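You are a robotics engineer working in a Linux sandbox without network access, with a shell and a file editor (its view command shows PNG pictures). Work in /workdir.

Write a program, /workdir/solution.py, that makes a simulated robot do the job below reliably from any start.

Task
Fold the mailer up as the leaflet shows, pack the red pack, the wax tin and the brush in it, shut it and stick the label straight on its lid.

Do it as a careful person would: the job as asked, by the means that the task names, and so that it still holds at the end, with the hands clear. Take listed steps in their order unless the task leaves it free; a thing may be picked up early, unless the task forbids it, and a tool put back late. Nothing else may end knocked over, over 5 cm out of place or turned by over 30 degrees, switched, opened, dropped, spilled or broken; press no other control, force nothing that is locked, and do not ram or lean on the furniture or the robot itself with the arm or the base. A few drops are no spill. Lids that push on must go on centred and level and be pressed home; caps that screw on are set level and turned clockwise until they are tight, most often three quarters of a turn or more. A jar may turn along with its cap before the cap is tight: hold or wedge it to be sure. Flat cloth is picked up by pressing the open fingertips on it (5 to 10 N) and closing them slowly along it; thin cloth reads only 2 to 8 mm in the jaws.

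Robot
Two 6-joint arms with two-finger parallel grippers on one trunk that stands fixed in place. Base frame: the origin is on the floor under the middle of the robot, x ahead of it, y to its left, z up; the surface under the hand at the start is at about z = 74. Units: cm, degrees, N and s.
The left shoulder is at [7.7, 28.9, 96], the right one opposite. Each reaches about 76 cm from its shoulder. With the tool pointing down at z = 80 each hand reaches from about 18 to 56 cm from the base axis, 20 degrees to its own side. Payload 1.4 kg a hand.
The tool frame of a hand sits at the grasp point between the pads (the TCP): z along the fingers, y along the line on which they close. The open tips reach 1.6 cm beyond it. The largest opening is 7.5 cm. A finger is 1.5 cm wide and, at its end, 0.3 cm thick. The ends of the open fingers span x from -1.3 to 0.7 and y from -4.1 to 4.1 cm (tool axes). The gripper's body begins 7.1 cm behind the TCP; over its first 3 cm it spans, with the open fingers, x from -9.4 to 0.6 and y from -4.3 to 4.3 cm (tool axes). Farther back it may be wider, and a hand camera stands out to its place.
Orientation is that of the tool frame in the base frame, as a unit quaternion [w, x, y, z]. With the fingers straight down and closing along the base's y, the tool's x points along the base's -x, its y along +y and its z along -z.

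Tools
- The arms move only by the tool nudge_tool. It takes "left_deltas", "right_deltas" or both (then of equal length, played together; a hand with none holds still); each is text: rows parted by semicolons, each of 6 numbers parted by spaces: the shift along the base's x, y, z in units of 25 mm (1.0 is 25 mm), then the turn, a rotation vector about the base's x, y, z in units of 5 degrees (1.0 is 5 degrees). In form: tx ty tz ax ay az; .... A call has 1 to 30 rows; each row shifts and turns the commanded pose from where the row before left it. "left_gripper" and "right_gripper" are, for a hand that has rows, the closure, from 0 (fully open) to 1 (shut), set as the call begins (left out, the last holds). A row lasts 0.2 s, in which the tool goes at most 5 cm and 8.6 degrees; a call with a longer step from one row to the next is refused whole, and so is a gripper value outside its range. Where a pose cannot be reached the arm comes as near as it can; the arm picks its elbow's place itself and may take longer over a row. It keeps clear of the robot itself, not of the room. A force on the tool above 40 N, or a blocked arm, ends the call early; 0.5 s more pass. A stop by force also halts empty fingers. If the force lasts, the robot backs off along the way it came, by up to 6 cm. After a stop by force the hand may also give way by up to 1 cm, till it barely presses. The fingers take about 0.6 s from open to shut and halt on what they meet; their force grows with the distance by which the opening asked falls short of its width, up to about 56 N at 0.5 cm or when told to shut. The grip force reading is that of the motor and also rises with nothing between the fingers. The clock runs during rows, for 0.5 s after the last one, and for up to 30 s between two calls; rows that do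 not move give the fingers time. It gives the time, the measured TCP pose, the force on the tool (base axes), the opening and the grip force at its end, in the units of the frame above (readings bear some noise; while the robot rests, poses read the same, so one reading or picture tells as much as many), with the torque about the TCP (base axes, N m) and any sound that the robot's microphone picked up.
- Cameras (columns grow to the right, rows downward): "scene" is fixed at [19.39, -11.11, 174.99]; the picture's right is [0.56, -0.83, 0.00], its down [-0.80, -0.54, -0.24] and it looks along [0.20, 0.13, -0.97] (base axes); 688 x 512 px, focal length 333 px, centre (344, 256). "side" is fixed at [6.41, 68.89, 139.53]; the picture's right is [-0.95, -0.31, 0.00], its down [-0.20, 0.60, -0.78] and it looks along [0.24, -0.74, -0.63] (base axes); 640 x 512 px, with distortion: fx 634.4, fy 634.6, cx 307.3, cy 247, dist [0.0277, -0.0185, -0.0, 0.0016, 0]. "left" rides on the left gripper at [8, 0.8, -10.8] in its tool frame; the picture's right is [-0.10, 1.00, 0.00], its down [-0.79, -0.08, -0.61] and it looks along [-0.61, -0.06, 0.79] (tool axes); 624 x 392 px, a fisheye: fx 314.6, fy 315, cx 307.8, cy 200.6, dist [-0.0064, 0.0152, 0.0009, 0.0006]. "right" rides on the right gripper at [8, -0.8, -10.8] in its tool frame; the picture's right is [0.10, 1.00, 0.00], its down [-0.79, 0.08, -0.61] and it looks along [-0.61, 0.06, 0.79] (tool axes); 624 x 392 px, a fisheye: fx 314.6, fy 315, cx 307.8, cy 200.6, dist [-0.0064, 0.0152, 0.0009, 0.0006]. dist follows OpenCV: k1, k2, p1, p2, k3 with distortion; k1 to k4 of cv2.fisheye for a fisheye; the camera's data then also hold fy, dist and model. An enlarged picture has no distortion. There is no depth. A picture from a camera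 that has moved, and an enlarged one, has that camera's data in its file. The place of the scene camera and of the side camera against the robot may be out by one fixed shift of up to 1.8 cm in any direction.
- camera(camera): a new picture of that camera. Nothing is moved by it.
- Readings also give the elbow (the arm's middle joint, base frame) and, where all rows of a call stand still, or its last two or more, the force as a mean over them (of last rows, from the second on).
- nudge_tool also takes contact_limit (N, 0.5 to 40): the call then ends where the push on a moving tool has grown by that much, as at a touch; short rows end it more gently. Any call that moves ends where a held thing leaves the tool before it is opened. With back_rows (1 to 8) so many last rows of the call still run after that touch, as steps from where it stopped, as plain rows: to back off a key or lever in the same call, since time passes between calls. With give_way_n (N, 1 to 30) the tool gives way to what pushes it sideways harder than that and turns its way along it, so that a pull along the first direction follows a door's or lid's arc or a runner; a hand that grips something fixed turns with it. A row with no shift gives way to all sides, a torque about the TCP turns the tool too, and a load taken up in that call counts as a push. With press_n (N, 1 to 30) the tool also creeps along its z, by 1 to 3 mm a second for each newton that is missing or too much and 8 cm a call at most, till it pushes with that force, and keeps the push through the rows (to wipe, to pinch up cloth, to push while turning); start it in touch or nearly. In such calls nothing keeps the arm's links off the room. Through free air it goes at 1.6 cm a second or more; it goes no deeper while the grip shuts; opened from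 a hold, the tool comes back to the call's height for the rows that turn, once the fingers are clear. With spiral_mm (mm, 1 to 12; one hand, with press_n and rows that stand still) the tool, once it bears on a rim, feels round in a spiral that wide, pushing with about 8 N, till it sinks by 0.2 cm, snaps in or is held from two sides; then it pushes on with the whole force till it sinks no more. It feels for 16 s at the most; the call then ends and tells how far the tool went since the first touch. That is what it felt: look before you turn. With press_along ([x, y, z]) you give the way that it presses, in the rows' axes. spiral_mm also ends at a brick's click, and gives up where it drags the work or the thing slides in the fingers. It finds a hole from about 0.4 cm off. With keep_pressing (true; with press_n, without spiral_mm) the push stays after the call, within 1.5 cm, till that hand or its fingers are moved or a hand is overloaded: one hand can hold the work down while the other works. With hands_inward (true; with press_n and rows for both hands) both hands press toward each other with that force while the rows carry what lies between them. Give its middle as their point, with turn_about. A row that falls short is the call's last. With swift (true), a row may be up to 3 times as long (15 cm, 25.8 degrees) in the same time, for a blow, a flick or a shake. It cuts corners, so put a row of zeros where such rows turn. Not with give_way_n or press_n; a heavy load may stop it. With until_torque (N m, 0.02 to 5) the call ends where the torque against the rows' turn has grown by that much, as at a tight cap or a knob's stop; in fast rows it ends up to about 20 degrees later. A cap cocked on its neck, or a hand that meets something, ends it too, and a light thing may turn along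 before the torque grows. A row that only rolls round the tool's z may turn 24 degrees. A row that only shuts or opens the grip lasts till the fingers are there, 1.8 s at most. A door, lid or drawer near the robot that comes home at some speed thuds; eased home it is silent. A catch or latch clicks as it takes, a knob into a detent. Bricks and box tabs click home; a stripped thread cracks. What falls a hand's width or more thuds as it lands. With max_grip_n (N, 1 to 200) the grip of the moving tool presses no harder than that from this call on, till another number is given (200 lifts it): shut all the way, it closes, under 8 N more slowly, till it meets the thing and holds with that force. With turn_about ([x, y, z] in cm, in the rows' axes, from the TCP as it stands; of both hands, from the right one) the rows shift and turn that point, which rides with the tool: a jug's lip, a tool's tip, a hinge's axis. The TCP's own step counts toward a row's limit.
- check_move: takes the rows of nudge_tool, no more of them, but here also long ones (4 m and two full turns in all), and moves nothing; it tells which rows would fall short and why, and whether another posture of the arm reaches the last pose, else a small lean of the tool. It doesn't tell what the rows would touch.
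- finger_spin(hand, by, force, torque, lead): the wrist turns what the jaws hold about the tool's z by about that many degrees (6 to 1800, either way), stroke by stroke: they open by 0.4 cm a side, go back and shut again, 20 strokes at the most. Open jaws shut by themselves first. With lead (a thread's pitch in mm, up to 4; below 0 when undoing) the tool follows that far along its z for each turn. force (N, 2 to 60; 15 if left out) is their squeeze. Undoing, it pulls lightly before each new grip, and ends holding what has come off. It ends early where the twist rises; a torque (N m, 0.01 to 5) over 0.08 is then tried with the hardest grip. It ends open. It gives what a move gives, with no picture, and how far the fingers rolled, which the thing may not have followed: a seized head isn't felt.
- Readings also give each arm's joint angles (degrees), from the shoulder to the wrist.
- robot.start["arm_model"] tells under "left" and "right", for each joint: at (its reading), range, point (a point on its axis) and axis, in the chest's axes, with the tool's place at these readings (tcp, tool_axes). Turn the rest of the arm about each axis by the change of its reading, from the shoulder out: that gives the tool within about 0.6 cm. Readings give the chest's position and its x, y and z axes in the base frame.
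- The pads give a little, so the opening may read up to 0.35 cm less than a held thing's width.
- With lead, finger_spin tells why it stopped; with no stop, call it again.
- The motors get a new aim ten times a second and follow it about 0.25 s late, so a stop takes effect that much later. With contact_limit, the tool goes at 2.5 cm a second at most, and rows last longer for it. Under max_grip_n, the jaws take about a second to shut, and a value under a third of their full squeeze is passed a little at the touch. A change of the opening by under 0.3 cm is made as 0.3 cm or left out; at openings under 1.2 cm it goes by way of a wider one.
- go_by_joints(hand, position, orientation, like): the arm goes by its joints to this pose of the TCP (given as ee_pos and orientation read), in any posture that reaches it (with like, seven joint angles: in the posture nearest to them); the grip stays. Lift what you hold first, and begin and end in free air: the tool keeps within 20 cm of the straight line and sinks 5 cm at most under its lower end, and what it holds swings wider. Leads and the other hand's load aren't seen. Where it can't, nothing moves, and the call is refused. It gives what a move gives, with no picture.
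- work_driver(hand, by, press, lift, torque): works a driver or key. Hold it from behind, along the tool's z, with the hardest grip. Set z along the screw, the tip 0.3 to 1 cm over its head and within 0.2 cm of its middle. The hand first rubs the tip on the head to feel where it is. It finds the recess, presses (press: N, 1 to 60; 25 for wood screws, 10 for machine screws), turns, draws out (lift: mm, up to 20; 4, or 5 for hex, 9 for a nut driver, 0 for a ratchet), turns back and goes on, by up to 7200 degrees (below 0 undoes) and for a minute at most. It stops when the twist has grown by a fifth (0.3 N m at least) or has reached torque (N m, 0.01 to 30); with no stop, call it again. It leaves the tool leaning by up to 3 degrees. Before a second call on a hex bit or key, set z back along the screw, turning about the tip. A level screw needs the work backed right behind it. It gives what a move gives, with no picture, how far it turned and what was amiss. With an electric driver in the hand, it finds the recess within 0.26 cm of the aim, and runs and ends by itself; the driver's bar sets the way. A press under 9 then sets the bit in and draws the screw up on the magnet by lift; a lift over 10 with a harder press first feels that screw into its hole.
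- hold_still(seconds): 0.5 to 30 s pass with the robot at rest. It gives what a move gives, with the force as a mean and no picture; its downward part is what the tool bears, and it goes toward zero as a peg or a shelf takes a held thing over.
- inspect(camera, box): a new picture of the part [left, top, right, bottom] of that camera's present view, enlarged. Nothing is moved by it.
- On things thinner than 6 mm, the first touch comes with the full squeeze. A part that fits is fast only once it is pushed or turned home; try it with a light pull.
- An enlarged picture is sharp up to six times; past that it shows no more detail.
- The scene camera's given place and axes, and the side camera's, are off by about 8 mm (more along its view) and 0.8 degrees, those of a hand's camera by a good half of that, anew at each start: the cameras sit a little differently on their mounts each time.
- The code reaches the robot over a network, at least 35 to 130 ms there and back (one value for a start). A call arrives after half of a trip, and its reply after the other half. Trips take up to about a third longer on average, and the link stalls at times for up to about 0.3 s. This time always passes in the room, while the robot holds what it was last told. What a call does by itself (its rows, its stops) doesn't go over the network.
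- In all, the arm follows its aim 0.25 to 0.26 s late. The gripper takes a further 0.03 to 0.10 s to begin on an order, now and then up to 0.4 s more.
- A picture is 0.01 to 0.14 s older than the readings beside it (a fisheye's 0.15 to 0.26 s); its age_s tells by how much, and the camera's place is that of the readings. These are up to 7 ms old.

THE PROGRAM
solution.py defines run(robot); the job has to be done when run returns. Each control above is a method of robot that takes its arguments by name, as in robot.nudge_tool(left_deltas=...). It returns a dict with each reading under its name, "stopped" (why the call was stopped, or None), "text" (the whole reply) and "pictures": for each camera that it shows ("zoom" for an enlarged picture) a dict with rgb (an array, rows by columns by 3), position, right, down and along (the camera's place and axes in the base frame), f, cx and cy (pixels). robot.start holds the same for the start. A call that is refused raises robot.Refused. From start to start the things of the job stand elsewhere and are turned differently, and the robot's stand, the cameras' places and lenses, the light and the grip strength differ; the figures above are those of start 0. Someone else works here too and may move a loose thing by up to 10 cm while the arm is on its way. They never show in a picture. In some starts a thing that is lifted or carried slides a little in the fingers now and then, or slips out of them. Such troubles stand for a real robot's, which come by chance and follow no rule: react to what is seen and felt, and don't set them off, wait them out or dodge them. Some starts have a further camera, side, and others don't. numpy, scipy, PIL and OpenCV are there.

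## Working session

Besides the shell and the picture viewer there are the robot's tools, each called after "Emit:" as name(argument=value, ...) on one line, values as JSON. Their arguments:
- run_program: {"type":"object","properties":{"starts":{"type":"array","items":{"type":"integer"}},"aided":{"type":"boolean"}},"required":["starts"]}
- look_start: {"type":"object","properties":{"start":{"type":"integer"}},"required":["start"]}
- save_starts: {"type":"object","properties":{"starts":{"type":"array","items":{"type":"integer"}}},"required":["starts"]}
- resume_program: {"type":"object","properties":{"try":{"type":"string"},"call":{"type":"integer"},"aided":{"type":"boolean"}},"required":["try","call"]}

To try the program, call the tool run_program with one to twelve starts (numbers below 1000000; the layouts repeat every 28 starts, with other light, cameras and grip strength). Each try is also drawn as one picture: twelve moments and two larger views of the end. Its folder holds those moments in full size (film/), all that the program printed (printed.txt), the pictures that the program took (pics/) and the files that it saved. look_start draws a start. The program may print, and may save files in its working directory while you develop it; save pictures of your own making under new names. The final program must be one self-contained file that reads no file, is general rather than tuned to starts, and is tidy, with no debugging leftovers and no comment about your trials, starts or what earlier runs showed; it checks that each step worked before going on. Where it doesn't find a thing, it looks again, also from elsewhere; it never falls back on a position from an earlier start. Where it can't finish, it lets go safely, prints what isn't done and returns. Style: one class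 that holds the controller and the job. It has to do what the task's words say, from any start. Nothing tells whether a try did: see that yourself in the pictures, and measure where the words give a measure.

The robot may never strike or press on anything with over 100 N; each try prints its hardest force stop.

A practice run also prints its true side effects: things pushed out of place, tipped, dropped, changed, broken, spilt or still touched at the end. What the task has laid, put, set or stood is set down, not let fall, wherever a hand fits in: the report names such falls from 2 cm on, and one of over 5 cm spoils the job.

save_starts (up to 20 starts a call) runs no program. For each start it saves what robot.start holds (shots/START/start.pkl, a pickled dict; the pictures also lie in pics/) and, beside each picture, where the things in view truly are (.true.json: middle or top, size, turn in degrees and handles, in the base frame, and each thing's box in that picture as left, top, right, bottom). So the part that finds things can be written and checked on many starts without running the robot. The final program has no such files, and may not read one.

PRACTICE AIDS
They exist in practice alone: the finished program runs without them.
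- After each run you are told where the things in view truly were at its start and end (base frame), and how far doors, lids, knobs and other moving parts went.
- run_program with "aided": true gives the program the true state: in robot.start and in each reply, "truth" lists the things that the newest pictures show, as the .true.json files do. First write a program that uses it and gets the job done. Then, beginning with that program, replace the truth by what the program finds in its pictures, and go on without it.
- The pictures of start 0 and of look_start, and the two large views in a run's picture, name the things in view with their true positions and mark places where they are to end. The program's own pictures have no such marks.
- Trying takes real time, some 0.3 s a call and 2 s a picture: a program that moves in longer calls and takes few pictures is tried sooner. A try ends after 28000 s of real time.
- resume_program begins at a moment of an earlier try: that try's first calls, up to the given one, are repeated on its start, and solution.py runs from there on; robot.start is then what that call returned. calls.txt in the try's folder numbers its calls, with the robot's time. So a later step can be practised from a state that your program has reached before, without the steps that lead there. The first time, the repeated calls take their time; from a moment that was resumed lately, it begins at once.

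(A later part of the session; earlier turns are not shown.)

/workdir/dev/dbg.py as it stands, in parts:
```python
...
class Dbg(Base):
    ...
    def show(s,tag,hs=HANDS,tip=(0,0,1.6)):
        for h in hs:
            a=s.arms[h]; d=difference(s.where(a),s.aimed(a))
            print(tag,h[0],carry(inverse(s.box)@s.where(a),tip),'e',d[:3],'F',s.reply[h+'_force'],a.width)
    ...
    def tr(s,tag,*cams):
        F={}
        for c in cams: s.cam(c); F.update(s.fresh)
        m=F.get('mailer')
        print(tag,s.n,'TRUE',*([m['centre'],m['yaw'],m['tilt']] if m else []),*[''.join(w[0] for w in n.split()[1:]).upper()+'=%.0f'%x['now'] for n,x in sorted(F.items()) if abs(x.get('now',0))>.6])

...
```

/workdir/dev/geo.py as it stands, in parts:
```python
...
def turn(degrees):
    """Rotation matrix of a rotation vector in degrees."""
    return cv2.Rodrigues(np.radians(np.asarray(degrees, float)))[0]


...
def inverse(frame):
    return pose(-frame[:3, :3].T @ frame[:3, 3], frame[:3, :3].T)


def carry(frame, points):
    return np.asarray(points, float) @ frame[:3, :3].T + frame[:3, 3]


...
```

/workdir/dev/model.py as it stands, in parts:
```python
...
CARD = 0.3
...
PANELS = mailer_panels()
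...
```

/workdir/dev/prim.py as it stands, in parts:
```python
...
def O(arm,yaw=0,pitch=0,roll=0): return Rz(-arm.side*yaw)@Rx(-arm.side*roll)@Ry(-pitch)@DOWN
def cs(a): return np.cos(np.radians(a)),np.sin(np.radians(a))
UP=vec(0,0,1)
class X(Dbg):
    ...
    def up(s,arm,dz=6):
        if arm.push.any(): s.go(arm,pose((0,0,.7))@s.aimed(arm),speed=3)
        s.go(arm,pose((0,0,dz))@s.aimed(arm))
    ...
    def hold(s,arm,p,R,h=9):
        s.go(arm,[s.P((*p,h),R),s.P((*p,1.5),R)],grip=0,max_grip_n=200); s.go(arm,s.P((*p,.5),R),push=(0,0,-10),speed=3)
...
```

```bash
cd /workdir; ls; ls dev; cat dev/geo.py dev/model.py
```

```text
dev
pics
runs
shots
solution.py
start0
tmp
a1.py
a2.py
a3.py
a4.py
calib.pkl
core0.py
ctl.py
dbg.py
dry.py
e1.py
e2.py
f.py
fits.pkl
g1.py
g2.py
geo.py
j1.py
lay.py
mk.sh
model.py
ortho.py
p.sh
prim.py
u.py
v.py
vis0.py
import numpy as np
import cv2
from types import SimpleNamespace
from scipy import ndimage
from scipy.spatial.transform import Rotation

HANDS = ("left", "right")
TABLE = 74.0
JOINTS = [0, 1, 3, 4, 5, 6]
# Degrees by which a joint trails its command, its play, and its servo gain in N m per degree.
FRICTION = np.array([0.28, 1.18, 0.77, 0.72, 0.68, 0.57])
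DROOP = np.array([0.0, -0.18, 0.0, -0.04, -0.08, 0.0])
PLAY = np.array([0.22, 0.06, 0.02, 0.05, 0.05, 0.06])
GAIN = np.radians([80.0, 80.0, 80.0, 10.0, 10.0, 10.0])
# Error terms of an arm: joint zeros, camera mount (shift, turn), stand (shift, turn), sag of joints 2 to 5.
ERROR_MEAN = np.r_[0, 0.4, 0.2, np.zeros(9), 0.3, 0, 0.1, 0, -0.75, 0, 0.06, 0.03, 0.55, 1.15]
ERROR_SPREAD = np.r_[0.5, 0.8, 0.8, 2.5, 2.0, 3.0, [0.35] * 3, [0.3] * 3, 0.9, 0.3, 0.25, 0.15, 0.25, 0.05, 0.03, 0.04, 0.1, 0.2]


def vec(*values):
    return np.array(values, float)


def unit(v):
    v = np.asarray(v, float)
    return v / np.maximum(np.linalg.norm(v, axis=-1, keepdims=True), 1e-12)


def turn(degrees):
    """Rotation matrix of a rotation vector in degrees."""
    return cv2.Rodrigues(np.radians(np.asarray(degrees, float)))[0]


def turn_of(matrix):
    return np.degrees(Rotation.from_matrix(matrix[:3, :3]).as_rotvec())


def pose(position=(0, 0, 0), rotation=None):
    result = np.eye(4)
    result[:3, 3] = position
    if rotation is not None:
        result[:3, :3] = rotation
    return result


def about(point, degrees):
    """The motion that turns about an axis through a point."""
    rotation = turn(degrees)
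    return pose(np.asarray(point, float) - rotation @ point, rotation)


def inverse(frame):
    return pose(-frame[:3, :3].T @ frame[:3, 3], frame[:3, :3].T)


def carry(frame, points):
    return np.asarray(points, float) @ frame[:3, :3].T + frame[:3, 3]


def difference(a, b):
    """Shift and turn that lead from pose b to pose a."""
    return np.r_[a[:3, 3] - b[:3, 3], turn_of(a[:3, :3] @ b[:3, :3].T)]


def shifted(frame, step):
    return pose(frame[:3, 3] + step[:3], turn(step[3:]) @ frame[:3, :3])


def chain(arm, angles):
    """Tool pose, joint places and joint axes at the given joint angles."""
    frame = np.eye(4)
    places, axes = [], []
    for point, axis, angle in zip(arm.points, arm.axes, angles - arm.zero):
        places.append(carry(frame, point))
        axes.append(frame[:3, :3] @ axis)
        frame = frame @ about(point, axis * angle)
    return frame @ arm.tool, np.array(places), np.array(axes)


def weight_torques(arm, angles):
    tool, places, axes = chain(arm, angles)
    centres = np.array([places[1:3].mean(0), places[2:4].mean(0), places[3], places[4], carry(tool, [-4.4, 0, -12])])
    weights = vec(1.4, 1.0, 0.45, 0.4, 0.8) * 0.0981 * (vec(1, 2, 2, 3, 5) >= np.arange(6)[:, None])
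    levers = weights @ centres - weights.sum(1)[:, None] * places
    return levers[:, 0] * axes[:, 1] - levers[:, 1] * axes[:, 0]


def true_pose(arm, angles, way, errors=None, load=None):
    """Where the tool really is at these motor readings, reached in the directions `way`."""
    errors = arm.errors if errors is None else errors
    load = weight_torques(arm, angles) if load is None else load
    sag = np.r_[0, errors[18:22], 0] * (load - vec(0, 11, 5.7, 0.6, 0, 0))
    stand = pose(errors[12:15]) @ about(vec(35, 0, 80), errors[15:18])
    return stand @ chain(arm, angles + errors[:6] + sag - PLAY * way)[0]


def solve(arm, goal, angles):
    """Motor angles near the given ones that bring the real tool to the goal, and what is left of the way."""
    angles = np.array(angles, float)
    scale = vec(1, 1, 1, 0.25, 0.25, 0.25)
    for _ in range(40):
        miss = difference(goal, true_pose(arm, angles, 0.0)) * scale
        if np.linalg.norm(miss) < 0.02:
            break
        tool, places, axes = chain(arm, angles + arm.errors[:6])
        slope = np.c_[np.radians(np.cross(axes, tool[:3, 3] - places)), axes].T * scale[:, None]
        step = np.linalg.solve(slope.T @ slope + 1e-4 * np.eye(6), slope.T @ miss)
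        angles = np.clip(angles + step * min(1.0, 20 / np.abs(step).max()), arm.limits[:, 0], arm.limits[:, 1])
    return angles, np.linalg.norm(miss)


def make_arm(start, name):
    model = start["arm_model"][name]
    chest = vec(0, 0, round(start["chest position"][2]))
    zero = np.array(model["at"])[JOINTS]
    return SimpleNamespace(
        name=name, side=1 if name == "left" else -1, zero=zero,
        limits=np.array(model["range"])[JOINTS] + vec(2.5, -2.5),
        points=np.array(model["point"])[JOINTS] + chest, axes=unit(np.array(model["axis"])[JOINTS]),
        tool=pose(model["tcp"] + chest, Rotation.from_matrix(np.array(model["tool_axes"]).T).as_matrix()),
        errors=ERROR_MEAN.copy(), angles=zero.copy(), aim=zero.copy(), way=np.zeros(6), bias=np.zeros(6))


def read_pose(reply, name):
    w, x, y, z = reply[name + "_orientation"]
    return pose(reply[name + "_ee_pos"], Rotation.from_quat([x, y, z, w]).as_matrix())


def camera_pose(picture):
    axes = np.array([picture["right"], picture["down"], picture["along"]]).T
    return pose(picture["position"], Rotation.from_matrix(axes).as_matrix())


def project(picture, camera, points):
    """Pixels of points for a camera at the given pose."""
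    x, y, z = np.moveaxis(carry(inverse(camera), points), -1, 0)
    k = picture.get("dist")
    if picture.get("model") == "fisheye":
        radius = np.hypot(x, y) + 1e-9
        angle = np.arctan2(radius, z)
        bent = angle * np.polyval([k[3], k[2], k[1], k[0], 1], angle ** 2) / radius
        x, y = x * bent, y * bent
    else:
        x, y = x / np.maximum(z, 1e-3), y / np.maximum(z, 1e-3)
        if k is not None:
            r2 = np.minimum(x * x + y * y, 1.5)
            gain = np.polyval([k[4], k[1], k[0], 1], r2)
            x, y = (x * gain + 2 * k[2] * x * y + k[3] * (r2 + 2 * x * x),
                    y * gain + 2 * k[3] * x * y + k[2] * (r2 + 2 * y * y))
    return np.stack([picture["f"] * x + picture["cx"], picture.get("fy", picture["f"]) * y + picture["cy"]], -1)


UP = vec(0, 0, 1)
CARD = 0.3


def mailer_panels():
    """The blank in its own frame (x toward the lid, y to the left): parent, hinge and outline of each panel."""
    panels = {}

    def add(name, parent, out, distance, outline):
        out = vec(*out, 0)
        panels[name] = SimpleNamespace(parent=parent, out=out, axis=np.cross(out, UP), point=out * distance + UP * CARD / 2,
                                       outline=np.array(outline, float))

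    def whole(half):
        return half + [(x, -y) for x, y in half[::-1]]

    add("base", None, (1, 0), 0, whole([(-5.65, 9.82), (5.65, 9.82)]))
    add("front wall", "base", (-1, 0), 5.65, whole([(-10.9, 0.3), (-11.3, 0.9), (-11.9, 1.15), (-11.9, 9.5), (-5.65, 9.5)]))
    add("back wall", "base", (1, 0), 5.65, whole([(5.65, 9.5), (11.95, 9.5)]))
    add("lid", "back wall", (1, 0), 11.95, whole([(11.95, 8.7), (22.6, 8.7)]))
    add("tuck flap", "lid", (1, 0), 22.6, whole([(22.6, 8.15), (26, 8.15), (27.1, 7.85), (27.95, 7.05), (28.3, 5.9)]))
    for hand, side in zip(HANDS, (1, -1)):
        ear = np.array([(5.95, 9.5), (5.95, 14.2), (6.3, 14.65), (10.2, 14.65), (11.5, 12.3), (11.75, 9.5)])
        for name, parent, distance, outline in (
                ("front ear", "front wall", 9.5, ear * (-1, 1)), ("back ear", "back wall", 9.5, ear),
                ("outer wall", "base", 9.82, [(-5.75, 9.82), (-5.75, 16.13), (5.75, 16.13), (5.75, 9.82)]),
                ("wall top", hand + " outer wall", 16.13, [(-5.35, 16.13), (-5.32, 16.8), (5.32, 16.8), (5.35, 16.13)]),
                ("inner wall", hand + " wall top", 16.8, [(-5.32, 16.8), (-5.05, 22.8), (5.05, 22.8), (5.32, 16.8)]),
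                ("lid wing", "lid", 8.7, [(12.2, 8.7), (12.5, 10.3), (13.4, 11.7), (14.7, 12.9), (16.6, 14), (20.2, 14), (21.9, 8.7)])):
            add(hand + " " + name, parent, (0, side), distance, np.multiply(outline, (1, side)))
    return panels


PANELS = mailer_panels()


def panel_frame(name, folds):
    """The motion that takes a panel from the flat blank to where the folds put it."""
    panel = PANELS[name]
    if panel.parent is None:
        return np.eye(4)
    return panel_frame(panel.parent, folds) @ about(panel.point, panel.axis * folds.get(name, 0.0))
```

```bash
cd /workdir; cat dev/ctl.py dev/dbg.py dev/prim.py dev/mk.sh dev/e1.py dev/v.py dev/f.py dev/p.sh
```

```text
class Trouble(Exception):
    """A step did not work out."""


class Base:
    def __init__(self, robot):
        self.robot = robot
        self.reply = robot.start
        self.arms = {name: make_arm(robot.start, name) for name in HANDS}
        self.left, self.right = self.arms.values()
        for arm in self.arms.values():
            arm.command = read_pose(robot.start, arm.name)
            arm.trim = np.zeros(6)
            arm.push = np.zeros(3)

    def take(self, reply):
        self.reply = reply
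        for arm in self.arms.values():
            angles = np.array(reply[arm.name + "_joint angles"])[JOINTS]
            tool, places, axes = chain(arm, angles)
            slope = np.c_[np.radians(np.cross(axes, tool[:3, 3] - places)), axes].T
            miss = difference(read_pose(reply, arm.name), tool)
            arm.angles = angles + np.clip(np.linalg.lstsq(slope, miss, rcond=1e-3)[0], -0.06, 0.06)
            arm.width = reply[arm.name + "_gripper_width"]
        return reply

    def where(self, arm):
        return true_pose(arm, arm.angles, arm.way)

    def aimed(self, arm):
        return true_pose(arm, arm.aim, 0.0)

    def order(self, arm, aim, push):
        """The pose to command so that the arm comes to rest at `aim` and pushes with `push`."""
        tool, places, axes = chain(arm, aim)
        lead = DROOP + arm.trim + arm.way * (FRICTION + PLAY)
        angles = aim + lead + np.cross(axes, tool[:3, 3] - places) @ push / 100 / GAIN
        return chain(arm, np.clip(angles, arm.limits[:, 0] - 0.5, arm.limits[:, 1] + 0.5))[0]

    def send(self, orders, rest=2, **options):
        """Play lists of commanded poses, one list for each hand named."""
        steps = {name: np.array([difference(b, a) for a, b in zip([self.arms[name].command] + poses, poses)])
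                 for name, poses in orders.items()}
        sizes = np.max([np.linalg.norm(s.reshape(-1, 2, 3), axis=2) / vec(4.9, 8.4) for s in steps.values()], (0, 2))
        parts = np.maximum(np.ceil(sizes), 1).astype(int)
        rows = {name: np.vstack([np.repeat(s / parts[:, None], parts, 0), np.zeros((rest, 6))]) for name, s in steps.items()}
        for first in range(0, parts.sum() + rest, 30):
            text = {name + "_deltas": ";".join(" ".join("%.5f" % x for x in row / np.repeat([2.5, 5], 3))
                                               for row in r[first:first + 30]) for name, r in rows.items()}
            reply = self.take(self.robot.nudge_tool(**text, **options))
            short = [key + " " + str(reply[key]) for key in reply if "out of reach" in key]
            if reply["stopped"] or short:
                for name in orders:
                    arm = self.arms[name]
                    arm.command, arm.aim = read_pose(reply, name), arm.angles.copy()
                raise Trouble(reply["stopped"] or short[0])
        for name, poses in orders.items():
            self.arms[name].command = poses[-1]

    def move(self, paths, speed=8.0, push=None, grip=None, within=None, **options):
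        """Lead the real tools through lists of poses, all hands in step."""
        paths = {name: [self.aimed(self.arms[name])] + (list(p) if isinstance(p, list) else [p]) for name, p in paths.items()}
        tracks = {name: [] for name in paths}
        stages = max(map(len, paths.values())) - 1
        ramp = max(np.linalg.norm((push or {}).get(name, 0) - self.arms[name].push) for name in paths) / 2.0
        for k in range(stages):
            legs = {name: (p[min(k, len(p) - 1)], p[min(k + 1, len(p) - 1)]) for name, p in paths.items()}
            gaps = {name: difference(b, a) for name, (a, b) in legs.items()}
            count = int(max(1, ramp / stages, *(np.ceil(max(np.linalg.norm(g[:3]) / (0.2 * speed), np.linalg.norm(g[3:]) / min(7.5, 1.2 * speed)))
                                 for g in gaps.values())))
            for name in paths:
                tracks[name] += [shifted(legs[name][0], gaps[name] * (i + 1) / count) for i in range(count)]
        aims = {}
        for name, track in tracks.items():
            aims[name] = [self.arms[name].aim]
            for goal in track:
                aim, miss = solve(self.arms[name], goal, aims[name][-1])
                if miss > 0.5:
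                    raise Trouble("the %s arm cannot reach %s %s" % (name, goal[:3, 3].round(), aim.round()))
                aims[name].append(aim)
        orders = {}
        for name in paths:
            arm = self.arms[name]
            pushes = np.linspace(arm.push, (push or {}).get(name, np.zeros(3)), len(aims[name]))
            orders[name] = []
            for aim, arm.push in zip(aims[name][1:], pushes[1:]):
                way = np.clip(arm.way + (aim - arm.aim) / 0.1, -1, 1)
                arm.trim *= np.exp(-np.abs(aim - arm.aim) / 8 - np.abs(way - arm.way))
                arm.aim, arm.way = aim, way
                orders[name].append(self.order(arm, aim, arm.push))
        options.update({name + "_gripper": float(np.clip(1 - width / 7.5, 0, 1)) for name, width in (grip or {}).items()})
        self.send(orders, **options)
        if within:
            self.settle(list(paths), within)

    def settle(self, names, within):
        """In free air, correct the commands till the tools rest where they should."""
        for _ in range(3):
            orders = {}
            for name in names:
                arm = self.arms[name]
                if np.linalg.norm(difference(self.aimed(arm), self.where(arm))[:3]) > within:
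                    miss = arm.aim + PLAY * arm.way - arm.angles
                    off = np.abs(miss) > vec(0.15, 0.2, 0.2, 0.35, 0.4, 0.8)
                    same = miss * arm.way > 0
                    arm.trim = np.where(off, np.where(same, arm.trim + 0.8 * miss, -0.1 * np.sign(miss)), arm.trim)
                    arm.way = np.where(off, np.sign(miss), arm.way)
                    orders[name] = [self.order(arm, arm.aim, arm.push)]
            if not orders:
                break
            self.send(orders)

import pickle, glob
np.set_printoptions(precision=2,suppress=True,linewidth=200)
DOWN=np.diag([-1.,1,-1])
def Rx(a): return turn([a,0,0])
def Ry(a): return turn([0,a,0])
def Rz(a): return turn([0,0,a])
class Dbg(Base):
    def __init__(s,robot,resume=None):
        Base.__init__(s,robot); s.n=0; s.cams=dict(robot.start.get('pictures',{})); s.things={}
        class W:
            def __getattr__(w,k):
                f=getattr(robot,k)
                if k in('start','Refused'): return f
                def g(**a):
                    s.n+=1; r=f(**a)
                    for kk in r:
                        if 'sound' in kk or 'heard' in kk: print('SOUND',s.n,r[kk])
                    return r
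                return g
        s.robot=W()
        if resume:
            f=open(glob.glob('/workdir/runs/%s*/states.pkl'%resume[0])[0],'rb')
            while f.peek(1):
                d=pickle.load(f)
                if d['n']<=resume[1]: last=d
            s.__dict__.update(last); s.n=resume[1]; s.left,s.right=s.arms.values(); s.take(robot.start)
            for a in s.arms.values(): a.__dict__.setdefault('trim',np.zeros(6))
        else:
            C=pickle.load(open('/workdir/dev/calib.pkl','rb'))
            for h,a in s.arms.items(): a.errors=C.get((tuple(robot.start['left_ee_pos']),h),a.errors)
            s.note(robot.start); s.take(robot.start)
    def save(s,name):
        print('SAVE',name,'call',s.n)
    def send(s,*a,**k):
        try: Base.send(s,*a,**k)
        finally:
            with open('states.pkl','ab') as f: pickle.dump({k:v for k,v in s.__dict__.items() if k not in('robot','cams','reply')},f)
    def note(s,r):
        s.fresh={t['name']:t for t in r.get('truth') or []}; s.things.update(s.fresh)
        m=s.things.get('mailer')
        if m: s.true_box=pose([*m['centre'][:2],TABLE],Rz(m['yaw']+90))
    def T(s,p,R,tip=(0,0,1.6)): return s.box@pose(np.array(p,float)-R@np.array(tip,float),R)
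    def show(s,tag,hs=HANDS,tip=(0,0,1.6)):
        for h in hs:
            a=s.arms[h]; d=difference(s.where(a),s.aimed(a))
            print(tag,h[0],carry(inverse(s.box)@s.where(a),tip),'e',d[:3],'F',s.reply[h+'_force'],a.width)
    def cam(s,c):
        r=s.robot.camera(camera=c); s.cams[c]=r['pictures'][c]; s.note(r); return s.cams[c]
    def zoom(s,c,P,rad):
        P=carry(s.box,P); p=s.cams[c]; q=project(p,camera_pose(p),P); k=rad*p['f']/np.linalg.norm(P-p['position']); h,w=p['rgb'].shape[:2]
        b=[max(0,q[0]-k),max(0,q[1]-k*h/w),min(w,q[0]+k),min(h,q[1]+k*h/w)]
        r=s.robot.inspect(camera=c,box=[int(x) for x in b]); s.note(r); return r['pictures']['zoom']
    def tr(s,tag,*cams):
        F={}
        for c in cams: s.cam(c); F.update(s.fresh)
        m=F.get('mailer')
        print(tag,s.n,'TRUE',*([m['centre'],m['yaw'],m['tilt']] if m else []),*[''.join(w[0] for w in n.split()[1:]).upper()+'=%.0f'%x['now'] for n,x in sorted(F.items()) if abs(x.get('now',0))>.6])

def run(robot):
    try: go(robot)
    except Exception as e:
        import traceback; print('TROUBLE',repr(e)[:200],[(f.name,f.lineno) for f in traceback.extract_tb(e.__traceback__)[1:4]],traceback.extract_tb(e.__traceback__)[1].line[:90])
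TIP=(-.25,0,1.55)
def O(arm,yaw=0,pitch=0,roll=0): return Rz(-arm.side*yaw)@Rx(-arm.side*roll)@Ry(-pitch)@DOWN
def cs(a): return np.cos(np.radians(a)),np.sin(np.radians(a))
UP=vec(0,0,1)
class X(Dbg):
    def P(s,p,R,tip=TIP): return s.T(p,R,tip)
    def go(s,arm,path,speed=12,push=None,grip=None,**k):
        s.move({arm.name:path},speed=speed,push=None if push is None else {arm.name:s.box[:3,:3]@np.array(push,float)},grip=None if grip is None else {arm.name:grip},**k)
    def jaws(s,arm,w,**k): s.move({arm.name:s.aimed(arm)},push={arm.name:arm.push},grip={arm.name:w},**{'rest':5,**k})
    def up(s,arm,dz=6):
        if arm.push.any(): s.go(arm,pose((0,0,.7))@s.aimed(arm),speed=3)
        s.go(arm,pose((0,0,dz))@s.aimed(arm))
    def park(s,arm):
        s.up(arm,max(1,88-s.aimed(arm)[2,3])); s.go(arm,s.P((-4,arm.side*20,20),O(arm,60,35)),grip=0,max_grip_n=200)
    def see(s,tag,*c):
        s.tr(tag,*(c or ('side',))); s.box=s.true_box
    def hold(s,arm,p,R,h=9):
        s.go(arm,[s.P((*p,h),R),s.P((*p,1.5),R)],grip=0,max_grip_n=200); s.go(arm,s.P((*p,.5),R),push=(0,0,-10),speed=3)
    def ang(s,name,*cams):
        for c in cams or ('side','left','right','scene'):
            s.cam(c); t=s.fresh.get('mailer '+name)
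            if t: return t['now']
    def pinch(s,arm,H,out,L,R,by=42,F=10,N=5):
        H,out=np.array(H,float),np.array(out,float); ax=np.cross(out,UP); w=min(7.5,L+1.1); k=-np.sign(R[:,1]@out)
        to=(0,-k*w/2,1.6); P=lambda x,z,t:s.P(H+out*(L+x)+UP*z,turn(-ax*t)@R,to)
        s.go(arm,[P(1,8,7),P(1,.6,7)],grip=w,max_grip_n=200)
        s.go(arm,P(1,-.1,7),push=-UP*4,speed=3,rest=0); s.go(arm,P(-.4,-.1,7),push=-out*1.5-UP*4,speed=3,rest=0)
        s.go(arm,P(-.4,-.1,3.3),push=-UP*F); s.jaws(arm,0,max_grip_n=N,rest=8)
        o='pinch w%.2f f%.0f'%(arm.width,s.reply[arm.name+'_finger_force'])
        G=s.where(arm); Q=carry(G,(0,k*arm.width/2,1.6))
        s.go(arm,[about(Q,s.box[:3,:3]@ax*a)@G for a in np.linspace(0,by,12)[1:] if solve(arm,about(Q,s.box[:3,:3]@ax*(a+1))@G,arm.aim)[1]<.1],push=(0,0,-F),speed=4)
        s.tr(o+' w%.2f f%.0f'%(arm.width,s.reply[arm.name+'_finger_force']),arm.name)
        s.jaws(arm,7.5,max_grip_n=200); s.up(arm,2); s.go(arm,P(0,6,0))
    def by_ear(s,arm,wall,t0,t1,eps,p0,p1,N=12,grip=True):
        e=1 if wall=='back' else -1; ear=arm.name+' %s ear'%wall; wall+=' wall'; sd=arm.side
        def P(t,p,off=(0,0,0)):
            F=panel_frame(ear,{wall:t,ear:eps}); n=F[:3,2]; y=n*np.sign(n[1]); z=unit(np.cross(Ry(-p)@vec(-1,0,0),y))
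            return s.P(carry(F,(e*8.3,sd*12.3,.15))+off,np.c_[np.cross(y,z),y,z],(-.4,0,1))
        if grip:
            s.go(arm,[P(t0,p0,(0,sd*4,6)),P(t0,p0,(0,sd*4,0))] if eps<60 else [P(t0,p0,(0,0,6))],grip=4,within=.3,max_grip_n=200)
            s.go(arm,P(t0,p0),speed=4); s.jaws(arm,0,max_grip_n=N,rest=8); s.tr('gripped %.2f'%arm.width,arm.name)
        s.go(arm,[P(*a) for a in np.linspace((t0,p0),(t1,p1),9)[1:]],speed=4); s.tr('raised %.2f'%arm.width,arm.name,'side')
    def sweep(s,arm,H,out,L,R0,R1,a0=15,a1=175,w=0):
        H,out=np.array(H,float),np.array(out,float); mix=lambda t:turn(turn_of(R1@R0.T)*np.clip(t,0,1))@R0
        tip=vec(-.25,np.sign(R0[:,1]@out)*w/2,1.55); r=L-1.5; P=lambda x,z,R:s.P(H+out*x+UP*z,R,tip)
        z=lambda a:max(.4,L*cs(a)[1]-1.2-.1*a/90)
        s.go(arm,[P(L*cs(a0)[0]+1.3,h,mix((a0-40)/60)) for h in(L+2,z(a0))],grip=w,within=.3)
        path=[P(L*cs(a)[0]-.9*(1-a/120),z(a),mix((a-40)/60)) for a in np.linspace(a0,90,7)]
        path+=[P(r*cs(a)[0],.5+r*cs(a)[1],R1) for a in np.linspace(100,a1,6)]
        s.go(arm,path,speed=5)
        s.tr('swept',arm.name); s.go(arm,path[:5:-1]+[P(3,r,R1),P(3,L+2,R1)])
#!/bin/bash
cd /workdir/dev; cat geo.py model.py ctl.py dbg.py prim.py $1 > ../solution.py
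def go(robot):
    b=X(robot,('023',49)); L,R=b.left,b.right
    b.up(R,4); b.park(L)
    b.pinch(R,(-8,-9.5,0),(0,-1,0),5.15,O(R,0,8)); b.see('ear','right')
    b.go(R,b.P((-8,-15,8),O(R,0,25,40)))
    b.hold(L,(3,4),O(L,70,35,0),12)
    b.by_ear(R,'front',0,60,45,20,-5)
    b.jaws(R,3.5,max_grip_n=200); b.go(R,b.aimed(R)@pose((0,0,-6))); a0=b.ang('front wall'); b.see('rest'); b.save('raised')
    b.go(R,b.P((-10,-10,12),O(R,90,25)))
    b.sweep(R,(-5.65,-6,0),(-1,0,0),6.25,O(R,90,30,-8),O(R,90,30,0),a0,168,w=4); b.see('front %s'%a0); b.save('front')
#!/usr/bin/env python3
# v.py [run] [pattern] [n] [scale] [from] [to] -> tmp/a.png
import sys,glob
from u import *
a=sys.argv[1:]+[None]*6
runs=sorted(glob.glob('/workdir/runs/*'),key=lambda r:int(r.split('/')[-1].split('_')[0]))
run=runs[-1] if a[0] in(None,'l') else [r for r in runs if int(r.split('/')[-1].split('_')[0])==int(a[0])][0]
fs=[f for f in sorted(glob.glob(run+'/pics/*.png')) if '/000_' not in f and any(k in f.split('/')[-1] for k in (a[1] or '_').split(','))]
fs=fs[int(a[4] or 0):int(a[5]) if a[5] else None]
print(run,[f.split('/')[-1][:-4] for f in fs])
ims=[]
for f in fs:
    im=np.array(Image.open(f).convert('RGB')); cv2.putText(im,f.split('/')[-1][:-4],(5,25),0,.9,(255,255,0),2); ims.append(im)
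mont(ims,'/workdir/tmp/a.png',int(a[2] or 3),float(a[3] or 1))
#!/usr/bin/env python3
# f.py [run_prefix] : the two end views of a run -> tmp/a.png
import sys,glob
from PIL import Image
runs=sorted(glob.glob('/workdir/runs/%s*'%(sys.argv[1] if sys.argv[1:] else '')))
im=Image.open(runs[-1]+'/film.png'); im.crop((0,im.height-400,im.width,im.height)).save('/workdir/tmp/a.png')
#!/bin/bash
cat $(ls -d /workdir/runs/* | sort -t/ -k4 -n | tail -1)/printed.txt | cut -c1-${1:-220}
```

View /workdir/start0/pics/000_scene.png

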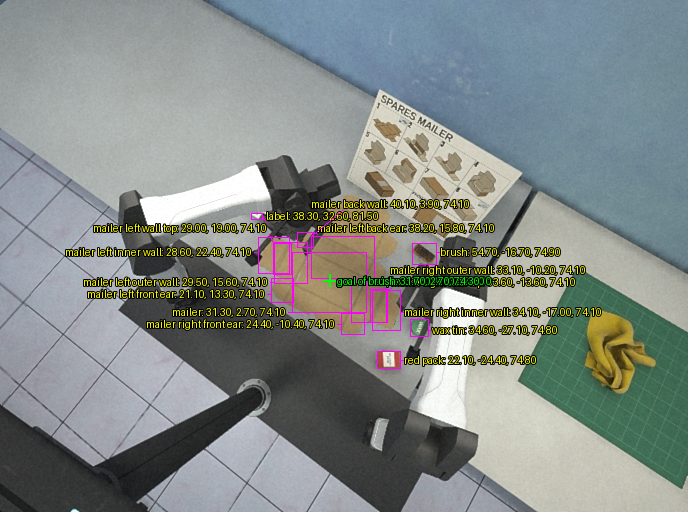

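```bash
cd /workdir; ls runs | tail -5; ls tmp; cat runs/026*/printed.txt | cut -c1-300; cat runs/026*/calls.txt | tail -20 | cut -c1-200; cd dev; python3 f.py 026; cat u.py lay.py; cat vis0.py
```

```text
022_start3
023_start11
024_start11
025_start11
026_start11
a.png
m_scene_0.png
m_scene_12.png
m_scene_24.png
pinch w5.40 f6 w0.74 f0 60 TRUE [41.1, 4.4, 74.1] -87.0 0 RBE=81
ear 65 TRUE [41.4, 5.2, 74.2] -89.0 0 RBE=81
TROUBLE Trouble('stopped in row 7 (right hand): the force on the tool passed its limit at 40 N (the readings are from after the stop); the commanded pose is now the measured one') [('go', 428), ('by_ear', 411), ('go', 378)] b.by_ear(R,'front',0,60,45,20,-5)
52 95.0 s nudge_tool
53 97.4 s nudge_tool
54 100.7 s nudge_tool
55 101.7 s nudge_tool
56 102.9 s nudge_tool
57 104.5 s nudge_tool
58 111.8 s nudge_tool
59 116.0 s nudge_tool
60 116.0 s camera
61 118.3 s nudge_tool
62 120.3 s nudge_tool
63 121.6 s nudge_tool
64 123.8 s nudge_tool
65 123.9 s camera
66 126.2 s nudge_tool
67 129.9 s nudge_tool
68 131.9 s nudge_tool
69 133.9 s nudge_tool
70 135.2 s nudge_tool
71 137.1 s nudge_tool
import numpy as np, json, cv2, glob
from PIL import Image
def load(f):
    d=json.load(open(f.replace('.png','.json')))
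    d={k:(np.array(v) if isinstance(v,list) else v) for k,v in d.items()}
    d['rgb']=np.array(Image.open(f).convert('RGB')); return d
def proj(p,P):
    P=np.asarray(P,float); R=np.array([p['right'],p['down'],p['along']]); c=(P-p['position'])@R.T
    x=c[...,0]/c[...,2]; y=c[...,1]/c[...,2]; m=p.get('model')
    if m=='fisheye':
        r=np.hypot(c[...,0],c[...,1])+1e-12; t=np.arctan2(r,c[...,2]); k=p['dist']
        td=t*(1+k[0]*t**2+k[1]*t**4+k[2]*t**6+k[3]*t**8); x=c[...,0]/r*td; y=c[...,1]/r*td
    elif m=='radial':
        k=p['dist']; r2=x*x+y*y; g=1+k[0]*r2+k[1]*r2**2+k[4]*r2**3
        x,y=x*g+2*k[2]*x*y+k[3]*(r2+2*x*x), y*g+k[2]*(r2+2*y*y)+2*k[3]*x*y
    return np.stack([p['f']*x+p['cx'],p.get('fy',p['f'])*y+p['cy']],-1)
def mont(fs,out,n=3,size=None):
    ims=[Image.open(f) if isinstance(f,str) else Image.fromarray(f) for f in fs]
    if size: ims=[i.resize((int(i.width*size),int(i.height*size)),Image.LANCZOS) for i in ims]
    W=max(i.width for i in ims);H=max(i.height for i in ims)
    M=Image.new('RGB',(W*min(n,len(ims)),H*((len(ims)+n-1)//n)))
    for k,i in enumerate(ims): M.paste(i,(k%n*W,k//n*H))
    M.save(out)
import json,glob,numpy as np
def truth(s):
    T={}
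    for f in glob.glob('/workdir/shots/%d/pics/*.true.json'%s):
        d=json.load(open(f)); d=d if isinstance(d,list) else d.get('things',d)
        for t in d: T[t['name']]=t
    return T
from core0 import *
from scipy import ndimage as ndi
HALF=[(-10.9,0),(-11.15,.7),(-11.9,1.15),(-11.9,9.5),(-11.75,9.55),(-11.5,12.3),(-10.2,14.65),(-6.3,14.65),(-5.95,14.2),None,(-5.75,14.5),(-5.75,16.13),(-5.35,16.15),(-5.05,22.8),(-4.1,22.8),None,(-1.8,22.8),(1.8,22.8),None,(4.1,22.8),(5.05,22.8),(5.35,16.15),(5.75,16.13),(5.75,14.5),None,(5.95,14.2),(6.3,14.65),(10.2,14.65),(11.5,12.3),(11.7,10.5),None,(12.5,10.3),(13.4,11.7),(14.7,12.9),(16.6,14),(20.2,14),(21.9,8.7),(22.7,8.7),(22.7,8.15),(26,8.15),(27.1,7.85),(27.95,7.05),(28.3,5.9),(28.3,0)]
def samples(half=HALF,step=.5):
    P=[];N=[];I=[]
    for i,(a,b) in enumerate(zip(half,half[1:])):
        if a is None or b is None: continue
        a,b=np.array(a,float),np.array(b,float); l=np.linalg.norm(b-a)
        if l<.6: continue
        n=max(1,int(l/step)); d=(b-a)/l
        for t in (np.arange(n)+.5)/n:
            for sg in (1,-1):
                p=a+(b-a)*t; P.append([p[0],p[1]*sg,.3]);N.append([-d[1],d[0]*sg,0]);I.append((i,t))
    return np.array(P),np.array(N),np.array(I)
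def maps(rgb):
    f=cv2.GaussianBlur(rgb.astype(np.float32),(0,0),.8)+8
    r,g,b=f[...,0],f[...,1],f[...,2]
    w=np.log(r/b); v=f.max(2)
    return w,v,np.log(r*b/g/g)
def at(m,q): return ndi.map_coordinates(m,[q[...,1],q[...,0]],order=1,mode='constant',cval=0)
def moved(p,x):
    R=rv(x[3:]); d=dict(p); d['position']=p['position']+x[:3]
    for k in('right','down','along'): d[k]=R@p[k]
    return d
def fit(p,P,N,prior=(1.,4.)):
    w,v,g=maps(p['rgb'])
    ok=v>75
    grey=np.median(w[ok&(np.abs(w)<.22)]) if (ok&(np.abs(w)<.22)).any() else 0
    c=np.clip((w-grey)/.42,0,1)
    sm=np.where(ok&(np.abs(g)<.3),2*c-1,0).astype(np.float32)
    x=np.zeros(6)
    big=cv2.GaussianBlur(sm,(0,0),3)
    best=-1e9
    for a in np.arange(-8,8.1,2):
        pp=moved(p,np.r_[0,0,0,p['along']*a])
        for i in np.arange(-8,8.1,1.3):
            for j in np.arange(-8,8.1,1.3):
                xx=np.r_[0,0,0,p['along']*a+p['right']*i+p['down']*j]; pp=moved(p,xx)
                s=(at(big,proj(pp,(P-N*.7)[::5]))-at(big,proj(pp,(P+N*.7)[::5]))).sum()
                if s>best: best,x=s,xx
    for rad in [16,12,8,6,4,3,3]:
        pp=moved(p,x); q=proj(pp,P); T=np.cross(N,[0,0,1]); t=proj(pp,P+T*.05)-q; t/=np.linalg.norm(t,axis=1)[:,None]
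        n=t[:,::-1]*[1,-1]; n*=np.sign(((proj(pp,P+N*.05)-q)*n).sum(1))[:,None]
        ds=np.arange(-rad-4,rad+4.1,.5); pr=at(sm,q[:,None]+n[:,None]*ds[None,:,None])
        sc=np.minimum(pr[:,:-16]+pr[:,3:-13],-pr[:,16:]-pr[:,13:-3])+.5*(pr[:,6:-10]-pr[:,10:-6])
        k=sc.argmax(1); I=np.arange(len(k)); good=sc[I,k]>1.2
        win=pr[I[:,None],k[:,None]+np.arange(17)]; hi=win[:,:3].mean(1); lo=win[:,-3:].mean(1)
        d=ds[k]-.25+.5*((win-lo[:,None])/(hi-lo+1e-6)[:,None]).sum(1)
        J=np.stack([((proj(moved(p,x+e*.01),P)-q)*n).sum(1)/.01 for e in np.eye(6)],1)
        J,dd=J[good],d[good]; dx=np.zeros(6); Pm=np.diag(np.repeat(1/np.array(prior)**2,3))
        for it in range(5):
            r=dd-J@dx; W=1/(1+(r/(rad/4))**2)/4
            Hs=(J.T*W)@J; dx=np.linalg.solve(Hs+Pm,(J.T*W)@dd-Pm@x)
        x=x+dx
    scale=((proj(pp,P+N*.05)-q)*n).sum(1)/.05
    return dict(x=x,good=good,res=dd-J@dx,H=Hs,scale=scale[good],q=(q+n*d[:,None])[good],n=n[good])
```

View /workdir/tmp/a.png

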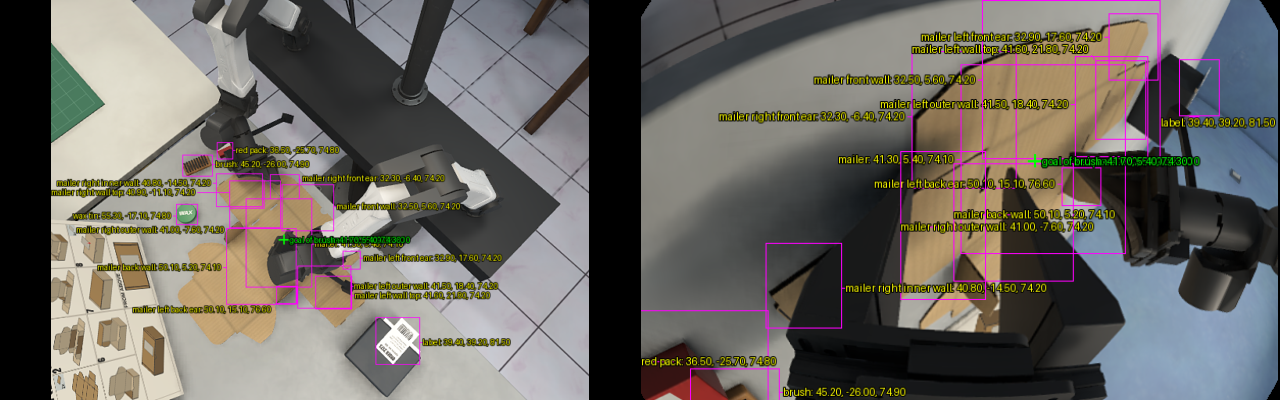

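View /workdir/shots/0/pics/000_side.png

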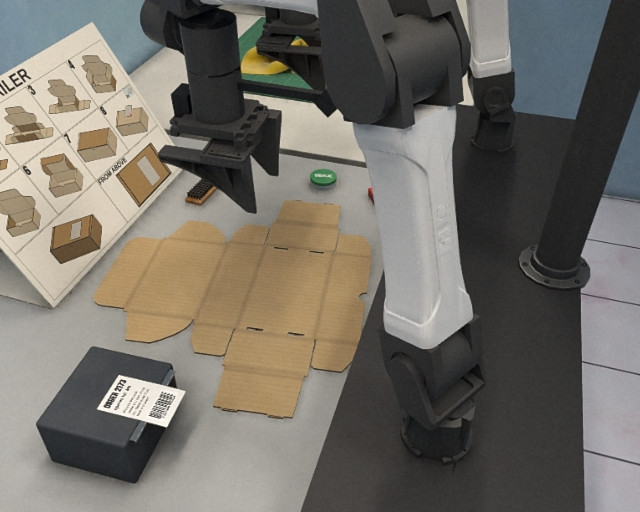

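```bash
cd /workdir/dev; cat >> model.py <<'EOF'


def block(xs, ys, zs):
    return np.array(np.meshgrid(xs, ys, zs), float).reshape(3, -1).T


def panel_points(name, step=0.7):
    """Points all over a panel of the flat blank."""
    outline = PANELS[name].outline
    rim = [np.linspace(a, b, int(np.linalg.norm(b - a) / step) + 2) for a, b in zip(outline, np.roll(outline, 1, 0))]
    grid = block(*(np.arange(low, high, 1.5 * step) for low, high in zip(outline.min(0), outline.max(0))), 0)[:, :2]
    inner = [p for p in grid if cv2.pointPolygonTest(outline.astype(np.float32), tuple(p), False) > 0]
    return np.insert(np.vstack(rim + inner), 2, CARD / 2, 1)


@lru_cache(None)
def hand_parts(side, width):
    """Convex pieces of a hand in its tool frame; the first two are the fingertips."""
    cuts = ((1.55, -1.0, 0.3), (0, -1.8, 0.6), (-3, -5.2, 1.6), (-5.5, -9.5, 2.4))
    parts = [np.vstack([block((heel, 0.5), (k * width / 2, k * (width / 2 + thick)), z) for z, heel, thick in pair])
             for pair in zip(cuts, cuts[1:]) for k in (1, -1)]
    parts += [block((-9.4, 0.6), (-4.3, 4.3), (-10.5, -5.5)), block((-7, -2), (-5.25 - width / 2, 0), (-7.5, -5)),
              block((-7.2, -1.6), (-2.8, 2.8), (-21, -10.5)), block((-2, 9), (-1.5, 1.5), (-13.5, -11.5)),
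              block((7.5, 10.5), (-0.8 * side - 1.5, -0.8 * side + 1.5), (-13.5, -10.5))]
    return [ConvexHull(part) for part in parts]


def clearance(side, tool, width, points, first=0):
    """About how far the hand is from the nearest of the points; below zero where one lies inside it."""
    local = carry(inverse(tool), points)
    return min((local @ part.equations[:, :3].T + part.equations[:, 3]).max(1).min() for part in hand_parts(side, round(width, 1))[first:])


def hand_corners(side, tool, width, first=0):
    return carry(tool, np.vstack([part.points for part in hand_parts(side, round(width, 1))[first:]]))
EOF
sed -i 's/^from types import SimpleNamespace/from functools import lru_cache\nfrom types import SimpleNamespace/; s/^from scipy import ndimage/from scipy import ndimage\nfrom scipy.spatial import ConvexHull/' geo.py
sed -i 's/(-0.8 \* side - 1.5, -0.8 \* side + 1.5)/(0.8 * side - 1.5, 0.8 * side + 1.5)/' model.py
cat >> prim.py <<'EOF'
    def lift(s,arm,H,out,L,R,w=7.5,N=6,to=35,lean=10,cam=None):
        H,out=np.array(H,float),np.array(out,float); ax=np.cross(out,UP); k=np.sign(R[:,1]@out)
        P=lambda x,z:s.P(H+out*x+UP*z,turn(-ax*lean)@R,(0,k*w/2,1.6))
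        s.go(arm,[P(L+1.2,8),P(L+1.2,.8)],grip=w,max_grip_n=200)
        s.go(arm,P(L+1.2,-.1),push=-UP*3,speed=3,rest=0); s.go(arm,P(L-.2,-.1),push=-out*1.5-UP*3,speed=3,rest=0)
        s.go(arm,P(L-.2,-.1),push=-out*N-UP*2); s.show('seat',[arm.name],(0,k*w/2,1.6))
        for A in np.array_split(np.linspace(0,to,10)[1:],3):
            s.go(arm,[P(L*cs(a)[0]-.2,L*cs(a)[1]) for a in A],push=-N*(out*cs(A[-1])[0]+UP*.5*cs(A[-1])[1]),speed=3); s.show('lift',[arm.name],(0,k*w/2,1.6)); s.tr('',cam or arm.name)
EOF
cat > e1.py <<'EOF'
def go(robot):
    b=X(robot,('023',49)); L,R=b.left,b.right
    b.up(R,6); b.up(L,2); b.hold(L,(0,3),O(L,0,30,42),3)
    b.lift(R,(-5.65,-2.5,0),(-1,0,0),6.25,O(R,90,35),w=7.5,to=45)
EOF
./mk.sh e1.py
```

```text
(no output)
```

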